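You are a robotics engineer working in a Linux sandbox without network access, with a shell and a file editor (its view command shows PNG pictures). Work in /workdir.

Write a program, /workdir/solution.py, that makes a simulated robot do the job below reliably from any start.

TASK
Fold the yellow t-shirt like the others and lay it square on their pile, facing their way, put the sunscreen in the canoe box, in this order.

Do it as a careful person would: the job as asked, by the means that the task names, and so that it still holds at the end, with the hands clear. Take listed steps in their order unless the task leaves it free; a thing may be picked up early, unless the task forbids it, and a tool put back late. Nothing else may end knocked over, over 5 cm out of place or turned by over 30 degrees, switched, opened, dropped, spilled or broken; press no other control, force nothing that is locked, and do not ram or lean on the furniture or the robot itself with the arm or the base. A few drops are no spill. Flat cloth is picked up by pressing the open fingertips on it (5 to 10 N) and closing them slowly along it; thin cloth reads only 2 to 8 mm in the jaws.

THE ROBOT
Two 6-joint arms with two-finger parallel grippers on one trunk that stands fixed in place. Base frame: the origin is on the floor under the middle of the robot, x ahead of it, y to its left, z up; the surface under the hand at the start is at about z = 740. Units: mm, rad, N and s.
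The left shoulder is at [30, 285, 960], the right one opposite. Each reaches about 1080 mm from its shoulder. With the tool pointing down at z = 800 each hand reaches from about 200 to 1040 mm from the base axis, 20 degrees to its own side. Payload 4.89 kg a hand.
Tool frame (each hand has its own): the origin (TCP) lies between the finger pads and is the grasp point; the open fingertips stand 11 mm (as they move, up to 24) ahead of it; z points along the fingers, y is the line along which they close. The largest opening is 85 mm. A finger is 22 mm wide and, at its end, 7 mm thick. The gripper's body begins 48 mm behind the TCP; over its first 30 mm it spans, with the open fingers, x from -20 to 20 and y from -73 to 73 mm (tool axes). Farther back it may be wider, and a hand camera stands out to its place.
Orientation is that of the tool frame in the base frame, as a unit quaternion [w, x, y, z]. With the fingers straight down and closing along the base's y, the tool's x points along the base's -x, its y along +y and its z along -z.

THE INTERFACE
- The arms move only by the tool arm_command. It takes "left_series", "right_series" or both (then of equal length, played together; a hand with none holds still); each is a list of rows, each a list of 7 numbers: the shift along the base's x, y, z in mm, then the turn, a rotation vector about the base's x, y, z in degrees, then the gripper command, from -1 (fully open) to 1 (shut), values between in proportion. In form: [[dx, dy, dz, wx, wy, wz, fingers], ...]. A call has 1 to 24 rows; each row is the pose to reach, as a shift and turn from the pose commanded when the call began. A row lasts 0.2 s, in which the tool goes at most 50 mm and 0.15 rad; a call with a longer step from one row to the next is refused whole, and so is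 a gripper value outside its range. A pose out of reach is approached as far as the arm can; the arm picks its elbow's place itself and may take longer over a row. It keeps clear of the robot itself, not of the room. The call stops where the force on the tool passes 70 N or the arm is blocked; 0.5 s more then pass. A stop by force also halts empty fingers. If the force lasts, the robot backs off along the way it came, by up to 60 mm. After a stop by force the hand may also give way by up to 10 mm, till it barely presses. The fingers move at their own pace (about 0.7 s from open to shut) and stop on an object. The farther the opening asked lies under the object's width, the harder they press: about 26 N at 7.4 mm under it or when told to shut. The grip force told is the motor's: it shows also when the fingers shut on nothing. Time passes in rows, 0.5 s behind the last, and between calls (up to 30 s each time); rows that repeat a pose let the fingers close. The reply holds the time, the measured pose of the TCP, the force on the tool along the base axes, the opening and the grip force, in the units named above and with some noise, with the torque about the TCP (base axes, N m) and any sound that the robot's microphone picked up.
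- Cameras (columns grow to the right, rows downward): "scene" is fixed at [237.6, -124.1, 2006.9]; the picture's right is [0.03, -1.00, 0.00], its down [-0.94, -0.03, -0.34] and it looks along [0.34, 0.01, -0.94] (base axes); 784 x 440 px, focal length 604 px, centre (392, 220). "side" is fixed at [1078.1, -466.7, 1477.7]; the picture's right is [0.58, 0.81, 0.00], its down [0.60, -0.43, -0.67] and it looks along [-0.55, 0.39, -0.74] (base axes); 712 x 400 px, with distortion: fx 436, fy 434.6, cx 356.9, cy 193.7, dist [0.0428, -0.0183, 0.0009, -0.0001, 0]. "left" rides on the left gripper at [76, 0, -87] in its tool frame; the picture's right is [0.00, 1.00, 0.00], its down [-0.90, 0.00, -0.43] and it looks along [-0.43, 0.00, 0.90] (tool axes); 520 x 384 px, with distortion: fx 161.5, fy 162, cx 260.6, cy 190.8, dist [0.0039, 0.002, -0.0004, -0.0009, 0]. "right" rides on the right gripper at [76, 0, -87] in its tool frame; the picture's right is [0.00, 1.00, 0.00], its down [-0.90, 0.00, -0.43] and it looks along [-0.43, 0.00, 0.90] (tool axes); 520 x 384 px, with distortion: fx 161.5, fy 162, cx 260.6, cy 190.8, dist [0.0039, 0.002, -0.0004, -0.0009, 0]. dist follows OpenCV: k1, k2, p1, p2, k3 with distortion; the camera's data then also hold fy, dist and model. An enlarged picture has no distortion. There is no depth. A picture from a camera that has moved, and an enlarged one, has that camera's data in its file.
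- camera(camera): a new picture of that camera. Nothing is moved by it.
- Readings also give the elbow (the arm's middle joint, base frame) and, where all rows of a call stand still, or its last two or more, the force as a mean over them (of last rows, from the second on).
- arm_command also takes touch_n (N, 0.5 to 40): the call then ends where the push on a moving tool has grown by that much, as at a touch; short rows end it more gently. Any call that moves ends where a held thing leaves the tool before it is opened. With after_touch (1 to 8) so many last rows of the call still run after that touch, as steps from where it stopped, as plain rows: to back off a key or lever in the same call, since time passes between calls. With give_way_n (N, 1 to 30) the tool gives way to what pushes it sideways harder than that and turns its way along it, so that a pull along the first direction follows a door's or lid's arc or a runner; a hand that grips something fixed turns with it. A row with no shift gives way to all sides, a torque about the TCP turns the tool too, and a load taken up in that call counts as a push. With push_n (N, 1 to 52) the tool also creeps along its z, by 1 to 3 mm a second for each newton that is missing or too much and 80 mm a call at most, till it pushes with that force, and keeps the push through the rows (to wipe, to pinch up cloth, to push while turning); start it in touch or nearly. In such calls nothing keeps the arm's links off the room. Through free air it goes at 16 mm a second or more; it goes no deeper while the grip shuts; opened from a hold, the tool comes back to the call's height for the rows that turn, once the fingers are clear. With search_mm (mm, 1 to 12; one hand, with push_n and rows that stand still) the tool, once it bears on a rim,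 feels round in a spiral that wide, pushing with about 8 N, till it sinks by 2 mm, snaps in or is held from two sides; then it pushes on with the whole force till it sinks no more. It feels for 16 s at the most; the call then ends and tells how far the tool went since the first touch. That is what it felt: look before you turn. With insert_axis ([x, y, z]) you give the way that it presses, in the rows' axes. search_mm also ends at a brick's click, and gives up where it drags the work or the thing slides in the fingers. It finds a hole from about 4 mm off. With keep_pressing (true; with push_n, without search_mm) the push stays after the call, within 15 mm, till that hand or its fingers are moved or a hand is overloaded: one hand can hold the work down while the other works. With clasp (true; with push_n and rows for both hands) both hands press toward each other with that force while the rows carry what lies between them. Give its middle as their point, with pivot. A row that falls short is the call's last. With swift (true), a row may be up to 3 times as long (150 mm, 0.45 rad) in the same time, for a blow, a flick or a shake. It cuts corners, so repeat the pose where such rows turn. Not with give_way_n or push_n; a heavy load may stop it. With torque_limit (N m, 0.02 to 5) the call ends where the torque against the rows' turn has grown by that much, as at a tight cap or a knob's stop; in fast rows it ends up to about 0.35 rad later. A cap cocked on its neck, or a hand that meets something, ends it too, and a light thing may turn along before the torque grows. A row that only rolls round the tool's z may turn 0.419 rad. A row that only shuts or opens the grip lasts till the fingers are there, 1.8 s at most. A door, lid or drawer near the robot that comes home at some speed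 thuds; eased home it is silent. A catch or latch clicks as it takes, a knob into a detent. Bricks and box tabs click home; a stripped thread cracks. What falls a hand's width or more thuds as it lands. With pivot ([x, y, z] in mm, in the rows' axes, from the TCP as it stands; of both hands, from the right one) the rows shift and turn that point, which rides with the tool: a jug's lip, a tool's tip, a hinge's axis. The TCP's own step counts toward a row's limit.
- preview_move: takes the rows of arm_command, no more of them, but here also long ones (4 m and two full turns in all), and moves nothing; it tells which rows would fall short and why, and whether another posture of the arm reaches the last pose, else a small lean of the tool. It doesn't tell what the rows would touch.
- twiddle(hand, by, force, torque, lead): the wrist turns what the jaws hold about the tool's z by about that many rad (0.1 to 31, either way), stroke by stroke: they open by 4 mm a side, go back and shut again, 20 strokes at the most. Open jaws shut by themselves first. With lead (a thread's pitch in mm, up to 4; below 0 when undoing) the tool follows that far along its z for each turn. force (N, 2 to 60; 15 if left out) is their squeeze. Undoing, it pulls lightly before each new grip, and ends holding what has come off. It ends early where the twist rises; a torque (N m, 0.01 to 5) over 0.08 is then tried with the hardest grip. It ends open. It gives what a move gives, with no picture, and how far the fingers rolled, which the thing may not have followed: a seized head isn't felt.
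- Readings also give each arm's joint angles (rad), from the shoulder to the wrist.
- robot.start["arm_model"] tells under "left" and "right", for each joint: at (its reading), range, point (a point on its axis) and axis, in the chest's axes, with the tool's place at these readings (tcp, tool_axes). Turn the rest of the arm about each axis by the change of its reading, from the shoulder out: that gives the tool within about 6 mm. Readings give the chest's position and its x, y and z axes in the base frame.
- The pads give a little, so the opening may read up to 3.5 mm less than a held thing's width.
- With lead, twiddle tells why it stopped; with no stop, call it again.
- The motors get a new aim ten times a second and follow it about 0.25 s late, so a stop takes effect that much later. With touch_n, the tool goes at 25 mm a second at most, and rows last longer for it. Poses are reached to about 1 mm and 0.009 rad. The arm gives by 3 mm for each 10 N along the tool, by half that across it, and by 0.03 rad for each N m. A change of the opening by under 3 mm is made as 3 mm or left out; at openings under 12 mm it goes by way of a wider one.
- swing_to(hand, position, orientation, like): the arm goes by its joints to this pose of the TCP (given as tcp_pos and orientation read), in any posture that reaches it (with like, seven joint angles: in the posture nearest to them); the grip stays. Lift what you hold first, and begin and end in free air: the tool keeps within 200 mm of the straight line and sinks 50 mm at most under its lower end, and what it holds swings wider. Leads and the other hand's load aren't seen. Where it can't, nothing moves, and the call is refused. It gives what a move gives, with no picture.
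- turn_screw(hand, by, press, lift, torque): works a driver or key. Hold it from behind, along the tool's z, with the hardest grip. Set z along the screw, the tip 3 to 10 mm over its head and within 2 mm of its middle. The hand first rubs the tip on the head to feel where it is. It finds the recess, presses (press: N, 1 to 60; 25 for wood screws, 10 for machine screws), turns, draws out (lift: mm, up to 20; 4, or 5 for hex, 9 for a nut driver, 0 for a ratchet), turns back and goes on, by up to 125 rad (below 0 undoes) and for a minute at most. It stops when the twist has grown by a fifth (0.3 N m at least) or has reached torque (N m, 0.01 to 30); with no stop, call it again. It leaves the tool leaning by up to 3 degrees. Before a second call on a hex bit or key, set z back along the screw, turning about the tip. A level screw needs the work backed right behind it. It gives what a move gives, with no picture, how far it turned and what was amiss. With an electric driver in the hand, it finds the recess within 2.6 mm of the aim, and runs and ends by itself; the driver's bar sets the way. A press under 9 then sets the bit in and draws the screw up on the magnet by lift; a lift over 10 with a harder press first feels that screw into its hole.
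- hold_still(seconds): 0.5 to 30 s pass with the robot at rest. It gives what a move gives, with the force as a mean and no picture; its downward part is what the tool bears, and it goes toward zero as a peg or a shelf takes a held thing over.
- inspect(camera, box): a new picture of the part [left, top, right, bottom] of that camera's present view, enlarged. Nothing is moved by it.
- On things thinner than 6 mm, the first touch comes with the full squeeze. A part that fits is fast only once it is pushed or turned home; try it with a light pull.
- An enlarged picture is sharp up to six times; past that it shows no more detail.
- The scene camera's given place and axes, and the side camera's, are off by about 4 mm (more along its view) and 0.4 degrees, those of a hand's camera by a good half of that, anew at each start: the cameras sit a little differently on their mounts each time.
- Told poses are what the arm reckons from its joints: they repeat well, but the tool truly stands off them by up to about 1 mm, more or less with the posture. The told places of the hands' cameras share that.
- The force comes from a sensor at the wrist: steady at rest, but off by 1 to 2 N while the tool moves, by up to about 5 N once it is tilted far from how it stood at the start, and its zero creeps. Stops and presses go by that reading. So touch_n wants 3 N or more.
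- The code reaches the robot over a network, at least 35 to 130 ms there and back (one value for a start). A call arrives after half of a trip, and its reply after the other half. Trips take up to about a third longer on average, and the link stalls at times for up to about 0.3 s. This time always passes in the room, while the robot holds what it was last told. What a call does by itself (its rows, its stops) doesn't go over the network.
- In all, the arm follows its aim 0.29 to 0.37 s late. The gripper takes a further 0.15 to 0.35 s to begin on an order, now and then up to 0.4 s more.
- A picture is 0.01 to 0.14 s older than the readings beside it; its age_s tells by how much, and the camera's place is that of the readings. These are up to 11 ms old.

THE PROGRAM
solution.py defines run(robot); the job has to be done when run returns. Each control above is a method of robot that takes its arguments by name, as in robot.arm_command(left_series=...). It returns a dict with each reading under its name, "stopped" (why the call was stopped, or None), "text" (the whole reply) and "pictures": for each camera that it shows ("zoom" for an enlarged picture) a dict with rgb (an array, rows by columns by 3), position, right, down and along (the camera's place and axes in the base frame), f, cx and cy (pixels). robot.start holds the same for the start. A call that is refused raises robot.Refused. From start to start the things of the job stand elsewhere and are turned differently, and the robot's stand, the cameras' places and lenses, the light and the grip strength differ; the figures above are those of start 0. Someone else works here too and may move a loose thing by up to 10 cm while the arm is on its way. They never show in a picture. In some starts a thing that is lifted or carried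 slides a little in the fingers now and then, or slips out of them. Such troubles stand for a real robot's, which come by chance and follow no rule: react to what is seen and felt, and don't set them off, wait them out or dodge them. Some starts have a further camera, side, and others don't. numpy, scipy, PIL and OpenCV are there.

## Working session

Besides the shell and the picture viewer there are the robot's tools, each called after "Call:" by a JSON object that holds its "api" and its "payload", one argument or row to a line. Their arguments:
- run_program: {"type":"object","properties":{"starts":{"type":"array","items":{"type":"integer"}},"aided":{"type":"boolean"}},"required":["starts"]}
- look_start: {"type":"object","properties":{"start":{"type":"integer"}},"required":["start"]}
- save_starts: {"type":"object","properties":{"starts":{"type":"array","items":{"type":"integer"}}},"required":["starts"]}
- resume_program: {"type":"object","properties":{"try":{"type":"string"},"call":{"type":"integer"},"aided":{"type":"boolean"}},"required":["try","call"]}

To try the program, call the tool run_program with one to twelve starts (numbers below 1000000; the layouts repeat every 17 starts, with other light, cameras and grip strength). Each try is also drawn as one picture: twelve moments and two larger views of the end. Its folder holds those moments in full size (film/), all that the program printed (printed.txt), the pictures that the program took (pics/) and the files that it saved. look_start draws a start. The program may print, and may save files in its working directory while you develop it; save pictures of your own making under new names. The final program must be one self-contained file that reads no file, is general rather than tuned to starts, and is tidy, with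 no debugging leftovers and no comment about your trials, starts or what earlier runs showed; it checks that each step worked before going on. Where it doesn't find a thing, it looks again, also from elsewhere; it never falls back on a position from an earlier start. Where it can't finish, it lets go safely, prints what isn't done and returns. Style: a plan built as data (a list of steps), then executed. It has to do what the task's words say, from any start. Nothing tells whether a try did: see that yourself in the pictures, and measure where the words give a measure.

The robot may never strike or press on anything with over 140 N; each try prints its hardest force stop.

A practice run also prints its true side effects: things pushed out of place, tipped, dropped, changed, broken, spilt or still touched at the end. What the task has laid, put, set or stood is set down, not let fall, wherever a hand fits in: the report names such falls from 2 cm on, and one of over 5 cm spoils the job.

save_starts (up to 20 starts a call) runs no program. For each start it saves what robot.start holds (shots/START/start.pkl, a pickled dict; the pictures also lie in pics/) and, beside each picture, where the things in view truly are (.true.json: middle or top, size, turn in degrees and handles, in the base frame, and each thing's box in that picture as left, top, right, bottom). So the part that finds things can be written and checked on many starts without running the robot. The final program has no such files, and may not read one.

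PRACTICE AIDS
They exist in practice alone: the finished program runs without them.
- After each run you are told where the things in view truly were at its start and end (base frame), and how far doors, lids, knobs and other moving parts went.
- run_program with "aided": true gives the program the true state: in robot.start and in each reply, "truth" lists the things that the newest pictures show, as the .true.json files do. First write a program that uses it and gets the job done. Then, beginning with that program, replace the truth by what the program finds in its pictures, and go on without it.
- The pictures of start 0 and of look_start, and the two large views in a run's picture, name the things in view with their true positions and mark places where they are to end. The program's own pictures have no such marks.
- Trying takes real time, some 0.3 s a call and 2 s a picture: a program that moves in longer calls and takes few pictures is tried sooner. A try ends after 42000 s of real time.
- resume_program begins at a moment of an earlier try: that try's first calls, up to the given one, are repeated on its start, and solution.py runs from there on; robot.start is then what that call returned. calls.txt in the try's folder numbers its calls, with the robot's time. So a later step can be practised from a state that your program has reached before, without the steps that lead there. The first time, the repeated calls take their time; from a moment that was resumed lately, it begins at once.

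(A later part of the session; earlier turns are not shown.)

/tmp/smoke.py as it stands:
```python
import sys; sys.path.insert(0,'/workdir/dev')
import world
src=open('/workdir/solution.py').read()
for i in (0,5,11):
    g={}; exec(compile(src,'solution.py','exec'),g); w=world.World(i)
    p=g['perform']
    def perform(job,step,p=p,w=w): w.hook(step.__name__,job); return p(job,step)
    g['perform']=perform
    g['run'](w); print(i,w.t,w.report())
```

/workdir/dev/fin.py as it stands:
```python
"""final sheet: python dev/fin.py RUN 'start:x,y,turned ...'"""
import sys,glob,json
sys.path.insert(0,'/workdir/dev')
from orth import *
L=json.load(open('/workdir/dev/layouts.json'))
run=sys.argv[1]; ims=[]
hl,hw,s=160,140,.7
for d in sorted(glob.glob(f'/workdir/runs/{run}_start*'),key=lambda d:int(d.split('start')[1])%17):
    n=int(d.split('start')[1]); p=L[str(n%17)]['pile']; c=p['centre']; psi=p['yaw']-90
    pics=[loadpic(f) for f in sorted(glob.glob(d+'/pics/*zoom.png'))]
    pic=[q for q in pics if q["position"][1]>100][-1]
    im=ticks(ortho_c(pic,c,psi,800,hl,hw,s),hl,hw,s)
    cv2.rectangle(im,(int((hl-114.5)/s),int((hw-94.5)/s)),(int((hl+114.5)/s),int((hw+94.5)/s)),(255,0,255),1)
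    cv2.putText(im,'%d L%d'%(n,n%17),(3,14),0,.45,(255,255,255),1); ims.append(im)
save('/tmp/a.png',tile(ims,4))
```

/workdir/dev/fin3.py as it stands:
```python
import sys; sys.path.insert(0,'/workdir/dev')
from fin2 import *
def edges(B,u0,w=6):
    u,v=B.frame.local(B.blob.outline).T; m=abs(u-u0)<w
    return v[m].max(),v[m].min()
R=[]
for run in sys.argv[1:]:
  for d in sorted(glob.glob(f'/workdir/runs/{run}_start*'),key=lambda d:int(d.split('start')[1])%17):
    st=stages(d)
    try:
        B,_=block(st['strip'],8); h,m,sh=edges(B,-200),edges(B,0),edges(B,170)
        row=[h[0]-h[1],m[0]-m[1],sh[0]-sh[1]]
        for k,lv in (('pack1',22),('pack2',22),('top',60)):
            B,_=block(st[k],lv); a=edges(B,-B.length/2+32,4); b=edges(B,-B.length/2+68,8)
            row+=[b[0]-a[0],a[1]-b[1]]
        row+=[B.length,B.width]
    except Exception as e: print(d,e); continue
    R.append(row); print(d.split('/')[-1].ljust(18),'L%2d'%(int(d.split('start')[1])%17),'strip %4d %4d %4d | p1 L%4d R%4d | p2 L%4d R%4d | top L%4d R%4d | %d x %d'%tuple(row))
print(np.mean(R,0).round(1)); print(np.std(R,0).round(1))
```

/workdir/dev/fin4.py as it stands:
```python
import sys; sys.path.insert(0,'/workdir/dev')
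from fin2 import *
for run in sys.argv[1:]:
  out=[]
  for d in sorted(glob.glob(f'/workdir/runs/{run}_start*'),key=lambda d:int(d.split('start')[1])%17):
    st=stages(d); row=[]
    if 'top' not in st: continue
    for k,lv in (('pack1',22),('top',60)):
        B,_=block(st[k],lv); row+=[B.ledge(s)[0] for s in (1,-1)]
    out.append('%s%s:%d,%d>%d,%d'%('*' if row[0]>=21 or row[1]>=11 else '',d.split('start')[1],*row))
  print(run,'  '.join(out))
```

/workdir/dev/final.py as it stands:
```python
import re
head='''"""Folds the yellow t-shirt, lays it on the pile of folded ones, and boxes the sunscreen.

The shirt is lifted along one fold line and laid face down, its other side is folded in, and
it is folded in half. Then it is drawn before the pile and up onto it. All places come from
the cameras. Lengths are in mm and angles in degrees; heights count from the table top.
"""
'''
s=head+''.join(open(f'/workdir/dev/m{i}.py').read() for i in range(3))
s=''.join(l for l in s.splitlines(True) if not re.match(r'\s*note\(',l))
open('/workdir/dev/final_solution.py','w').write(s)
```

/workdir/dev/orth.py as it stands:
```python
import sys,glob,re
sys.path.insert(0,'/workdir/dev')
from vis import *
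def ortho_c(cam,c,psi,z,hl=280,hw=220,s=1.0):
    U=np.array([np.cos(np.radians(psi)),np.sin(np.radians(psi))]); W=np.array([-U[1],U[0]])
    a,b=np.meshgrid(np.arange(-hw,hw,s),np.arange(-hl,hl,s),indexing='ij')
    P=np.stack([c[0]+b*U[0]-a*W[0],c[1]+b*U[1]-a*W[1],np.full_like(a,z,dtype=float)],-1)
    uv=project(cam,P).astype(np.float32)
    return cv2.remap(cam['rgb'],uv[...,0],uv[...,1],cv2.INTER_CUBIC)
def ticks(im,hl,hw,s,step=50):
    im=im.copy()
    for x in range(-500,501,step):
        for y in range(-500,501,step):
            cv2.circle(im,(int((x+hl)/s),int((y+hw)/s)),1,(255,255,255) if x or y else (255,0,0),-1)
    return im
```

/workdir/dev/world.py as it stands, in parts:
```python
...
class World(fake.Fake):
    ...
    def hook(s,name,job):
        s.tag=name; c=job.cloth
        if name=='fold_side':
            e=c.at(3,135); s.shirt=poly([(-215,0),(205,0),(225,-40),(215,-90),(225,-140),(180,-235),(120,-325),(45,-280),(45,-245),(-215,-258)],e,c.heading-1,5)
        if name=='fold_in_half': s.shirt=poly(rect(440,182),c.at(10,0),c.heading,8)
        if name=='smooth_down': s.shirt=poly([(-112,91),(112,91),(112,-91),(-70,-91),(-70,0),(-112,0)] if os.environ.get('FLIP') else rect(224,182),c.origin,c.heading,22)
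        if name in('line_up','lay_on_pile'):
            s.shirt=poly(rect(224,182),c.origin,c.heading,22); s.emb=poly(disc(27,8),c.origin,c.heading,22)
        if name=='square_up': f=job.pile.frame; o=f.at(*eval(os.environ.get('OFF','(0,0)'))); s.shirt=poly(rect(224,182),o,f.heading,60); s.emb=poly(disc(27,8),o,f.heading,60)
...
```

```bash
cd /workdir; python dev/final.py && cp dev/final_solution.py solution.py; awk 'length>110{print FNR": "length}' solution.py; grep -n "note\b\|TUNE\|truth\|open(" solution.py; sed -i "s/if name in('line_up','lay_on_pile'):/if name in('even_out','line_up','lay_on_pile'):/" dev/world.py; python /tmp/smoke.py | grep -v "^[0-9]"; python - <<'E'
import random
random.seed(90210)
print([17*random.randrange(30,58000)+l for l in (0,1,2,4,5,7,8,10,11,12,14,16)])
E
```

```text
The shirt lies folded on the pile, and the sunscreen is in the canoe box.
The shirt lies folded on the pile, and the sunscreen is in the canoe box.
The shirt lies folded on the pile, and the sunscreen is in the canoe box.
[638214, 816426, 832067, 45326, 900291, 600447, 215891, 550334, 722749, 296203, 168637, 6680]
```

Call:
{"api": "run_program", "payload": {
  "starts": [638214,816426,832067,45326,900291,600447,215891,550334,722749,296203,168637,6680]
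}}

```text
start 638214: the program ran to its end; ended at 190 s after 98 calls; force stops 0; side effects: none; picture: runs/034_start638214/film.png
truly, at the start (base frame, mm): yellow t-shirt middle [712.0, 75.0, 742.0], its own corners (two of the hem, then the upper outer ends) [[932.0, -106.0, 742.0], [954.0, 226.0, 742.0], [614.0, 335.0, 743.0], [581.0, -169.0, 743.0]], the middle of its top edge [509.0, 89.0, 742.0], 100% lying open; sunscreen middle [809.0, -384.0, 789.0], turned 96.0 degrees; camp box top [642.0, -328.0, 744.0], turned 67.0 degrees; canoe box middle [642.0, -328.0, 767.0], turned 67.0 degrees
truly, at the end (base frame, mm): yellow t-shirt middle [734.0, 510.0, 794.0], its own corners (two of the hem, then the upper outer ends) [[668.0, 430.0, 791.0], [656.0, 522.0, 788.0], [690.0, 454.0, 798.0], [715.0, 507.0, 787.0]], the middle of its top edge [621.0, 486.0, 783.0], 29% lying open; sunscreen middle [639.0, -326.0, 793.0], turned 94.0 degrees; camp box top [642.0, -328.0, 744.0], turned 67.0 degrees; canoe box middle [642.0, -328.0, 767.0], turned 67.0 degrees; folded yellow t-shirt middle [720.0, 508.0, 771.0], turned 103.0 degrees; folded yellow t-shirt middle [721.0, 499.0, 750.0], turned 100.0 degrees
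The shirt lies folded on the pile, and the sunscreen is in the canoe box.

start 816426: the program ran to its end; ended at 184 s after 101 calls; force stops 0; side effects: none; picture: runs/034_start816426/film.png
truly, at the start (base frame, mm): yellow t-shirt middle [757.0, 36.0, 742.0], its own corners (two of the hem, then the upper outer ends) [[993.0, -125.0, 742.0], [984.0, 208.0, 742.0], [636.0, 285.0, 743.0], [649.0, -219.0, 743.0]], the middle of its top edge [554.0, 31.0, 742.0], 100% lying open; sunscreen middle [861.0, -320.0, 789.0], turned 175.0 degrees; camp box top [640.0, -336.0, 744.0], turned 116.0 degrees; canoe box middle [640.0, -336.0, 767.0], turned 116.0 degrees; folded yellow t-shirt middle [827.0, 484.0, 771.0], turned 98.0 degrees
truly, at the end (base frame, mm): yellow t-shirt middle [842.0, 486.0, 794.0], its own corners (two of the hem, then the upper outer ends) [[762.0, 434.0, 791.0], [771.0, 508.0, 787.0], [809.0, 432.0, 805.0], [832.0, 431.0, 791.0]], the middle of its top edge [723.0, 477.0, 783.0], 29% lying open; sunscreen middle [641.0, -336.0, 793.0], turned 176.0 degrees; camp box top [640.0, -336.0, 744.0], turned 116.0 degrees; canoe box middle [640.0, -336.0, 767.0], turned 116.0 degrees; folded yellow t-shirt middle [827.0, 484.0, 771.0], turned 98.0 degrees; folded yellow t-shirt middle [827.0, 475.0, 750.0], turned 96.0 degrees
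The shirt lies folded on the pile, and the sunscreen is in the canoe box.

start 832067: the program ran to its end; ended at 197 s after 106 calls; force stops 0; side effects: none; picture: runs/034_start832067/film.png
truly, at the start (base frame, mm): yellow t-shirt middle [623.0, 131.0, 742.0], its own corners (two of the hem, then the upper outer ends) [[851.0, -40.0, 742.0], [858.0, 293.0, 742.0], [513.0, 386.0, 743.0], [503.0, -119.0, 743.0]], the middle of its top edge [420.0, 135.0, 742.0], 100% lying open; sunscreen middle [871.0, -297.0, 789.0], turned -50.0 degrees; camp box top [648.0, -282.0, 744.0], turned 84.0 degrees; canoe box middle [648.0, -282.0, 767.0], turned 84.0 degrees
truly, at the end (base frame, mm): yellow t-shirt middle [744.0, 559.0, 794.0], its own corners (two of the hem, then the upper outer ends) [[693.0, 483.0, 791.0], [667.0, 565.0, 788.0], [714.0, 496.0, 803.0], [730.0, 544.0, 786.0]], the middle of its top edge [632.0, 513.0, 783.0], 29% lying open; sunscreen middle [651.0, -282.0, 793.0], turned -51.0 degrees; camp box top [648.0, -282.0, 744.0], turned 84.0 degrees; canoe box middle [648.0, -282.0, 767.0], turned 84.0 degrees; folded yellow t-shirt middle [732.0, 560.0, 771.0], turned 109.0 degrees; folded yellow t-shirt middle [734.0, 554.0, 750.0], turned 106.0 degrees
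The shirt lies folded on the pile, and the sunscreen is in the canoe box.

start 45326: the program ran to its end; ended at 183 s after 97 calls; force stops 0; side effects: none; picture: runs/034_start45326/film.png
truly, at the start (base frame, mm): yellow t-shirt middle [677.0, 131.0, 742.0], its own corners (two of the hem, then the upper outer ends) [[900.0, -46.0, 742.0], [916.0, 286.0, 742.0], [575.0, 389.0, 743.0], [550.0, -115.0, 743.0]], the middle of its top edge [474.0, 141.0, 742.0], 100% lying open; sunscreen middle [798.0, -317.0, 789.0], turned -120.0 degrees; camp box top [640.0, -203.0, 744.0], turned 79.0 degrees; canoe box middle [640.0, -203.0, 767.0], turned 79.0 degrees
truly, at the end (base frame, mm): yellow t-shirt middle [694.0, 565.0, 793.0], its own corners (two of the hem, then the upper outer ends) [[598.0, 546.0, 791.0], [627.0, 600.0, 791.0], [638.0, 525.0, 796.0], [679.0, 605.0, 791.0]], the middle of its top edge [582.0, 596.0, 783.0], 28% lying open; sunscreen middle [639.0, -199.0, 793.0], turned -120.0 degrees; camp box top [640.0, -203.0, 744.0], turned 79.0 degrees; canoe box middle [640.0, -203.0, 767.0], turned 79.0 degrees; folded yellow t-shirt middle [686.0, 573.0, 771.0], turned 77.0 degrees; folded yellow t-shirt middle [687.0, 572.0, 750.0], turned 75.0 degrees
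The shirt lies folded on the pile, and the sunscreen is in the canoe box.

start 900291: the program ran to its end; ended at 199 s after 101 calls; force stops 0; side effects: none; picture: runs/034_start900291/film.png
truly, at the start (base frame, mm): yellow t-shirt middle [761.0, 128.0, 742.0], its own corners (two of the hem, then the upper outer ends) [[992.0, -39.0, 742.0], [993.0, 294.0, 742.0], [647.0, 381.0, 743.0], [646.0, -124.0, 743.0]], the middle of its top edge [558.0, 128.0, 742.0], 100% lying open; sunscreen middle [857.0, -145.0, 789.0], turned 126.0 degrees; camp box top [749.0, -275.0, 744.0], turned 82.0 degrees; canoe box middle [749.0, -275.0, 767.0], turned 82.0 degrees
truly, at the end (base frame, mm): yellow t-shirt middle [837.0, 560.0, 793.0], its own corners (two of the hem, then the upper outer ends) [[748.0, 526.0, 790.0], [762.0, 595.0, 788.0], [790.0, 522.0, 796.0], [809.0, 591.0, 786.0]], the middle of its top edge [721.0, 573.0, 783.0], 29% lying open; sunscreen middle [744.0, -272.0, 793.0], turned 127.0 degrees; camp box top [749.0, -275.0, 744.0], turned 82.0 degrees; canoe box middle [749.0, -275.0, 767.0], turned 82.0 degrees; folded yellow t-shirt middle [823.0, 571.0, 771.0], turned 84.0 degrees; folded yellow t-shirt middle [825.0, 573.0, 750.0], turned 82.0 degrees
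The shirt lies folded on the pile, and the sunscreen is in the canoe box.

start 600447: the program ran to its end; ended at 184 s after 97 calls; force stops 0; side effects: none; picture: runs/034_start600447/film.png
truly, at the start (base frame, mm): yellow t-shirt middle [711.0, 76.0, 742.0], its own corners (two of the hem, then the upper outer ends) [[942.0, -91.0, 742.0], [943.0, 242.0, 742.0], [597.0, 328.0, 743.0], [596.0, -176.0, 743.0]], the middle of its top edge [508.0, 76.0, 742.0], 100% lying open; sunscreen middle [862.0, -310.0, 789.0], turned 86.0 degrees; camp box top [722.0, -338.0, 744.0], turned 57.0 degrees; canoe box middle [722.0, -338.0, 767.0], turned 57.0 degrees; folded yellow t-shirt middle [749.0, 481.0, 771.0], turned 89.0 degrees; folded yellow t-shirt middle [751.0, 480.0, 750.0], turned 87.0 degrees
truly, at the end (base frame, mm): yellow t-shirt middle [752.0, 480.0, 793.0], its own corners (two of the hem, then the upper outer ends) [[658.0, 443.0, 792.0], [663.0, 507.0, 797.0], [706.0, 428.0, 796.0], [731.0, 527.0, 790.0]], the middle of its top edge [642.0, 490.0, 780.0], 27% lying open; sunscreen middle [725.0, -338.0, 793.0], turned 86.0 degrees; camp box top [722.0, -338.0, 744.0], turned 57.0 degrees; canoe box middle [722.0, -338.0, 767.0], turned 57.0 degrees; folded yellow t-shirt middle [756.0, 486.0, 771.0], turned 87.0 degrees; folded yellow t-shirt middle [751.0, 480.0, 750.0], turned 86.0 degrees
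The shirt lies folded on the pile, and the sunscreen is in the canoe box.

start 215891: the program ran to its end; ended at 193 s after 99 calls; force stops 0; side effects: none; picture: runs/034_start215891/film.png
truly, at the start (base frame, mm): yellow t-shirt middle [659.0, 127.0, 742.0], its own corners (two of the hem, then the upper outer ends) [[887.0, -45.0, 742.0], [894.0, 288.0, 742.0], [550.0, 382.0, 743.0], [539.0, -123.0, 743.0]], the middle of its top edge [456.0, 132.0, 742.0], 100% lying open; sunscreen middle [814.0, -218.0, 789.0], turned -75.0 degrees; camp box top [642.0, -264.0, 744.0], turned 53.0 degrees; canoe box middle [642.0, -264.0, 767.0], turned 53.0 degrees; folded yellow t-shirt middle [775.0, 550.0, 771.0], turned 96.0 degrees; folded yellow t-shirt middle [775.0, 543.0, 750.0], turned 93.0 degrees
truly, at the end (base frame, mm): yellow t-shirt middle [781.0, 550.0, 793.0], its own corners (two of the hem, then the upper outer ends) [[697.0, 500.0, 792.0], [705.0, 565.0, 788.0], [736.0, 497.0, 798.0], [755.0, 592.0, 790.0]], the middle of its top edge [663.0, 532.0, 783.0], 28% lying open; sunscreen middle [640.0, -264.0, 793.0], turned -74.0 degrees; camp box top [642.0, -264.0, 744.0], turned 53.0 degrees; canoe box middle [642.0, -264.0, 767.0], turned 53.0 degrees; folded yellow t-shirt middle [775.0, 550.0, 771.0], turned 96.0 degrees; folded yellow t-shirt middle [775.0, 543.0, 750.0], turned 93.0 degrees
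The shirt lies folded on the pile, and the sunscreen is in the canoe box.

start 550334: the program ran to its end; ended at 204 s after 101 calls; force stops 0; side effects: none; picture: runs/034_start550334/film.png
truly, at the start (base frame, mm): yellow t-shirt middle [701.0, 140.0, 742.0], its own corners (two of the hem, then the upper outer ends) [[927.0, -34.0, 742.0], [938.0, 299.0, 742.0], [595.0, 396.0, 743.0], [578.0, -108.0, 743.0]], the middle of its top edge [498.0, 147.0, 742.0], 100% lying open; sunscreen middle [830.0, -222.0, 789.0], turned 8.0 degrees; camp box top [686.0, -182.0, 744.0], turned 99.0 degrees; canoe box middle [686.0, -182.0, 767.0], turned 99.0 degrees
truly, at the end (base frame, mm): yellow t-shirt middle [715.0, 571.0, 793.0], its own corners (two of the hem, then the upper outer ends) [[614.0, 571.0, 792.0], [656.0, 629.0, 789.0], [653.0, 550.0, 812.0], [680.0, 567.0, 791.0]], the middle of its top edge [612.0, 622.0, 783.0], 29% lying open; sunscreen middle [684.0, -181.0, 793.0], turned 8.0 degrees; camp box top [686.0, -182.0, 744.0], turned 99.0 degrees; canoe box middle [686.0, -182.0, 767.0], turned 99.0 degrees; folded yellow t-shirt middle [708.0, 589.0, 771.0], turned 62.0 degrees; folded yellow t-shirt middle [710.0, 581.0, 750.0], turned 60.0 degrees
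The shirt lies folded on the pile, and the sunscreen is in the canoe box.

start 722749: the program ran to its end; ended at 181 s after 97 calls; force stops 0; side effects: none; picture: runs/034_start722749/film.png
truly, at the start (base frame, mm): yellow t-shirt middle [682.0, 145.0, 742.0], its own corners (two of the hem, then the upper outer ends) [[913.0, -22.0, 742.0], [913.0, 311.0, 742.0], [567.0, 397.0, 743.0], [567.0, -107.0, 743.0]], the middle of its top edge [479.0, 145.0, 742.0], 100% lying open; sunscreen middle [885.0, -176.0, 789.0], turned 127.0 degrees; camp box top [643.0, -234.0, 744.0], turned 78.0 degrees; canoe box middle [643.0, -234.0, 767.0], turned 78.0 degrees
truly, at the end (base frame, mm): yellow t-shirt middle [781.0, 507.0, 794.0], its own corners (two of the hem, then the upper outer ends) [[688.0, 467.0, 790.0], [709.0, 537.0, 789.0], [728.0, 462.0, 795.0], [767.0, 516.0, 786.0]], the middle of its top edge [666.0, 523.0, 783.0], 28% lying open; sunscreen middle [642.0, -233.0, 793.0], turned 127.0 degrees; camp box top [643.0, -234.0, 744.0], turned 78.0 degrees; canoe box middle [643.0, -234.0, 767.0], turned 78.0 degrees; folded yellow t-shirt middle [769.0, 512.0, 771.0], turned 84.0 degrees; folded yellow t-shirt middle [770.0, 514.0, 750.0], turned 81.0 degrees
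The shirt lies folded on the pile, and the sunscreen is in the canoe box.

start 296203: the program ran to its end; ended at 198 s after 98 calls; force stops 0; side effects: none; picture: runs/034_start296203/film.png
truly, at the start (base frame, mm): yellow t-shirt middle [752.0, 120.0, 742.0], its own corners (two of the hem, then the upper outer ends) [[975.0, -58.0, 742.0], [992.0, 275.0, 742.0], [650.0, 378.0, 743.0], [625.0, -126.0, 743.0]], the middle of its top edge [549.0, 131.0, 742.0], 100% lying open; sunscreen middle [898.0, -146.0, 789.0], turned -101.0 degrees; camp box top [782.0, -200.0, 744.0], turned 93.0 degrees; canoe box middle [782.0, -200.0, 767.0], turned 93.0 degrees
truly, at the end (base frame, mm): yellow t-shirt middle [757.0, 549.0, 793.0], its own corners (two of the hem, then the upper outer ends) [[659.0, 516.0, 791.0], [683.0, 594.0, 795.0], [703.0, 505.0, 796.0], [734.0, 583.0, 790.0]], the middle of its top edge [646.0, 570.0, 783.0], 28% lying open; sunscreen middle [782.0, -200.0, 793.0], turned -100.0 degrees; camp box top [782.0, -200.0, 744.0], turned 93.0 degrees; canoe box middle [782.0, -200.0, 767.0], turned 93.0 degrees; folded yellow t-shirt middle [749.0, 552.0, 771.0], turned 81.0 degrees; folded yellow t-shirt middle [751.0, 554.0, 750.0], turned 78.0 degrees
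The shirt lies folded on the pile, and the sunscreen is in the canoe box.

start 168637: the program ran to its end; ended at 185 s after 97 calls; force stops 0; side effects: none; picture: runs/034_start168637/film.png
truly, at the start (base frame, mm): yellow t-shirt middle [621.0, 131.0, 742.0], its own corners (two of the hem, then the upper outer ends) [[853.0, -35.0, 742.0], [852.0, 298.0, 742.0], [505.0, 383.0, 743.0], [507.0, -122.0, 743.0]], the middle of its top edge [418.0, 130.0, 742.0], 100% lying open; sunscreen middle [790.0, -114.0, 789.0], turned 151.0 degrees; camp box top [562.0, -265.0, 744.0], turned 116.0 degrees; canoe box middle [562.0, -265.0, 767.0], turned 116.0 degrees; folded yellow t-shirt middle [751.0, 578.0, 771.0], turned 63.0 degrees; folded yellow t-shirt middle [753.0, 569.0, 750.0], turned 61.0 degrees
truly, at the end (base frame, mm): yellow t-shirt middle [756.0, 567.0, 794.0], its own corners (two of the hem, then the upper outer ends) [[660.0, 580.0, 791.0], [688.0, 633.0, 789.0], [702.0, 540.0, 803.0], [739.0, 578.0, 794.0]], the middle of its top edge [656.0, 616.0, 783.0], 28% lying open; sunscreen middle [560.0, -264.0, 793.0], turned 152.0 degrees; camp box top [562.0, -265.0, 744.0], turned 116.0 degrees; canoe box middle [562.0, -265.0, 767.0], turned 116.0 degrees; folded yellow t-shirt middle [752.0, 578.0, 771.0], turned 63.0 degrees; folded yellow t-shirt middle [753.0, 569.0, 750.0], turned 61.0 degrees
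The shirt lies folded on the pile, and the sunscreen is in the canoe box.

start 6680: the program ran to its end; ended at 183 s after 97 calls; force stops 0; side effects: none; picture: runs/034_start6680/film.png
truly, at the start (base frame, mm): yellow t-shirt middle [634.0, 132.0, 742.0], its own corners (two of the hem, then the upper outer ends) [[874.0, -23.0, 742.0], [857.0, 310.0, 742.0], [507.0, 378.0, 743.0], [532.0, -126.0, 743.0]], the middle of its top edge [431.0, 121.0, 742.0], 100% lying open; sunscreen middle [864.0, -102.0, 789.0], turned -129.0 degrees; camp box top [673.0, -278.0, 744.0], turned 109.0 degrees; canoe box middle [673.0, -278.0, 767.0], turned 109.0 degrees; folded yellow t-shirt middle [774.0, 521.0, 771.0], turned 79.0 degrees; folded yellow t-shirt middle [776.0, 522.0, 750.0], turned 77.0 degrees
truly, at the end (base frame, mm): yellow t-shirt middle [787.0, 508.0, 793.0], its own corners (two of the hem, then the upper outer ends) [[695.0, 464.0, 792.0], [710.0, 548.0, 795.0], [732.0, 472.0, 808.0], [773.0, 461.0, 790.0]], the middle of its top edge [676.0, 536.0, 783.0], 29% lying open; sunscreen middle [671.0, -279.0, 793.0], turned -129.0 degrees; camp box top [673.0, -278.0, 744.0], turned 109.0 degrees; canoe box middle [673.0, -278.0, 767.0], turned 109.0 degrees; folded yellow t-shirt middle [774.0, 521.0, 771.0], turned 79.0 degrees; folded yellow t-shirt middle [776.0, 522.0, 750.0], turned 77.0 degrees
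The shirt lies folded on the pile, and the sunscreen is in the canoe box.
```

```bash
cd /workdir; python dev/fin4.py 034; python dev/fin3.py 034 | grep -o "start[0-9]*\|[0-9]* x [0-9]*" | tr '\n' ' '; python dev/fin.py 034
```

```text
034 638214:7,3>1,10  816426:9,0>2,1  *832067:6,11>3,4  45326:1,2>0,3  900291:1,0>0,2  600447:0,2>0,2  215891:5,0>0,3  550334:16,1>0,0  722749:1,9>0,14  296203:5,0>0,0  168637:1,1>0,0  6680:1,5>0,3
start638214 225 x 187 start816426 228 x 183 start832067 228 x 178 start45326 227 x 186 start900291 220 x 189 start600447 229 x 186 start215891 224 x 181 start550334 229 x 183 start722749 231 x 182 start296203 222 x 185 start168637 220 x 182 start6680 223 x 179 
```

View /tmp/a.png

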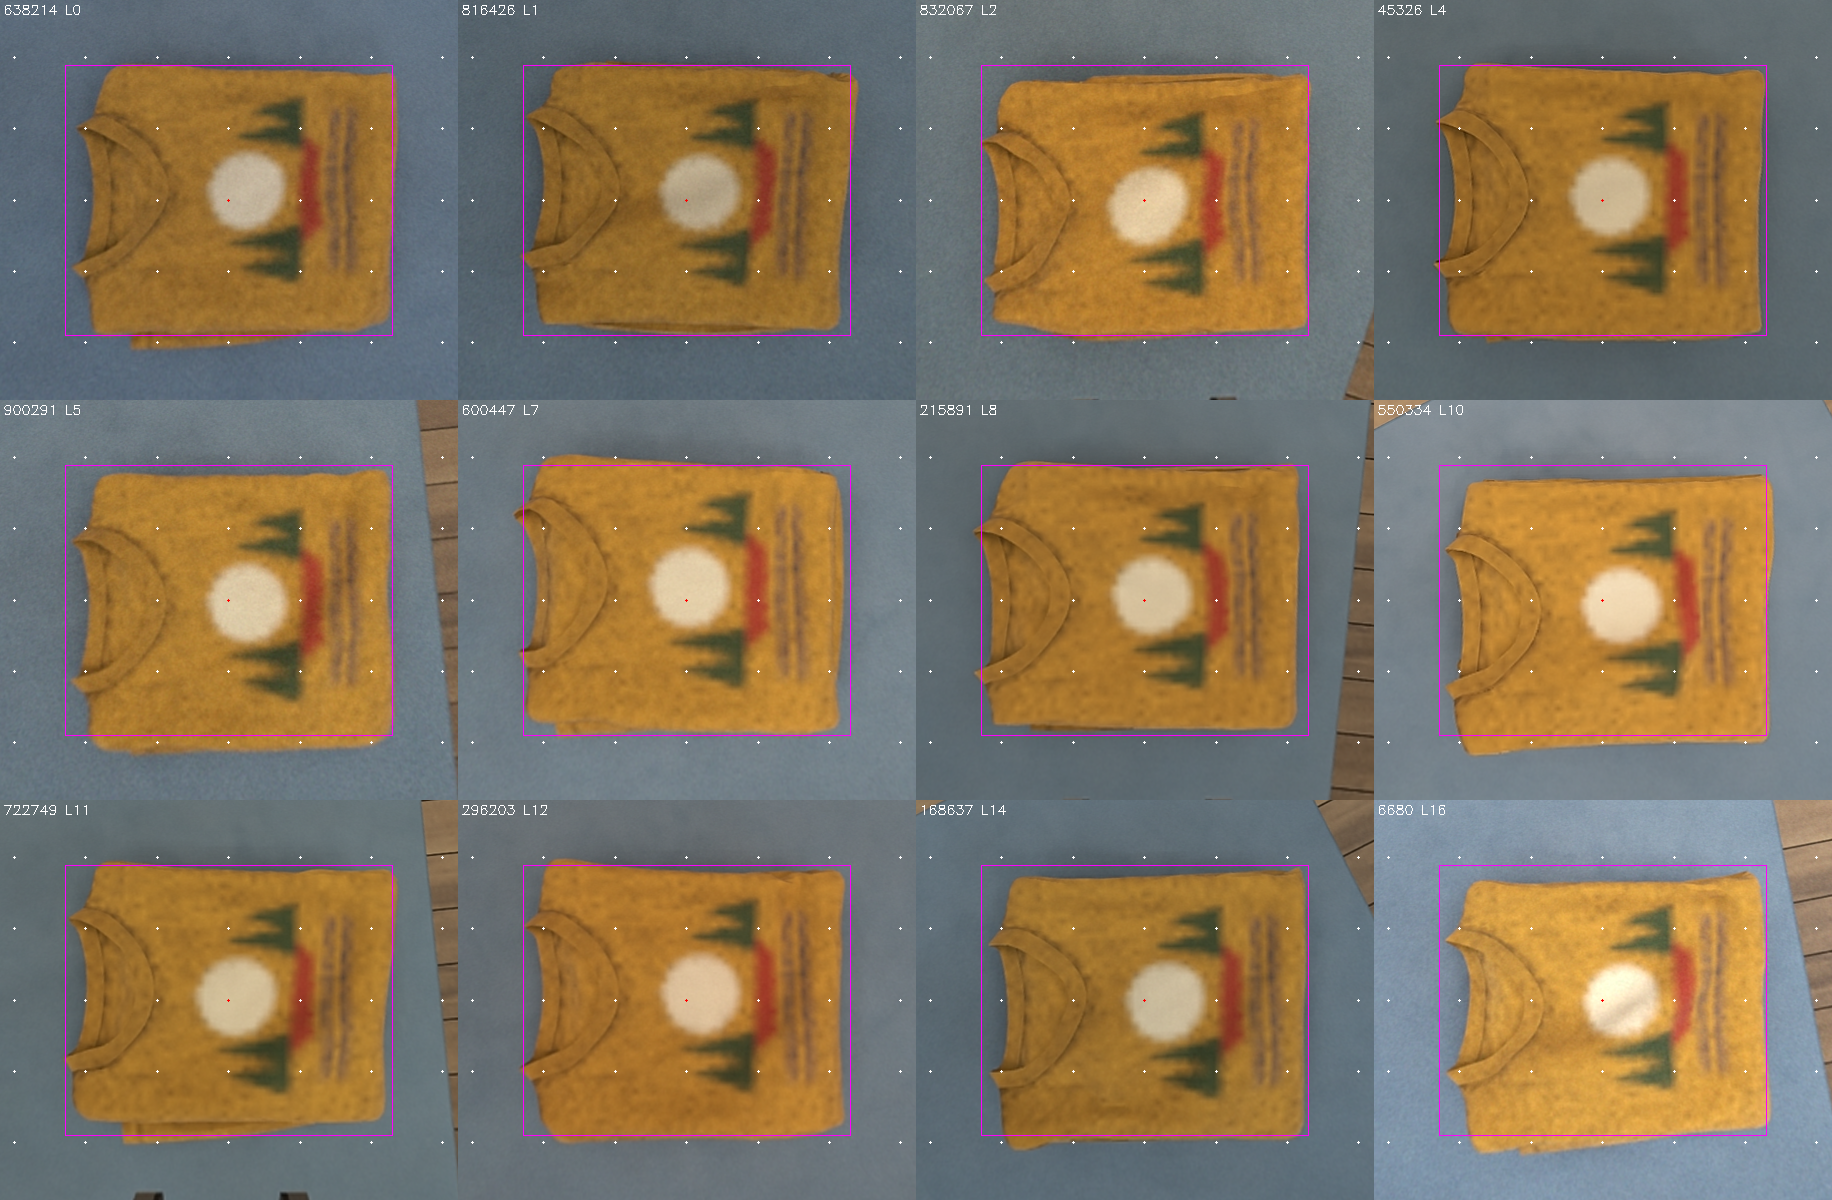

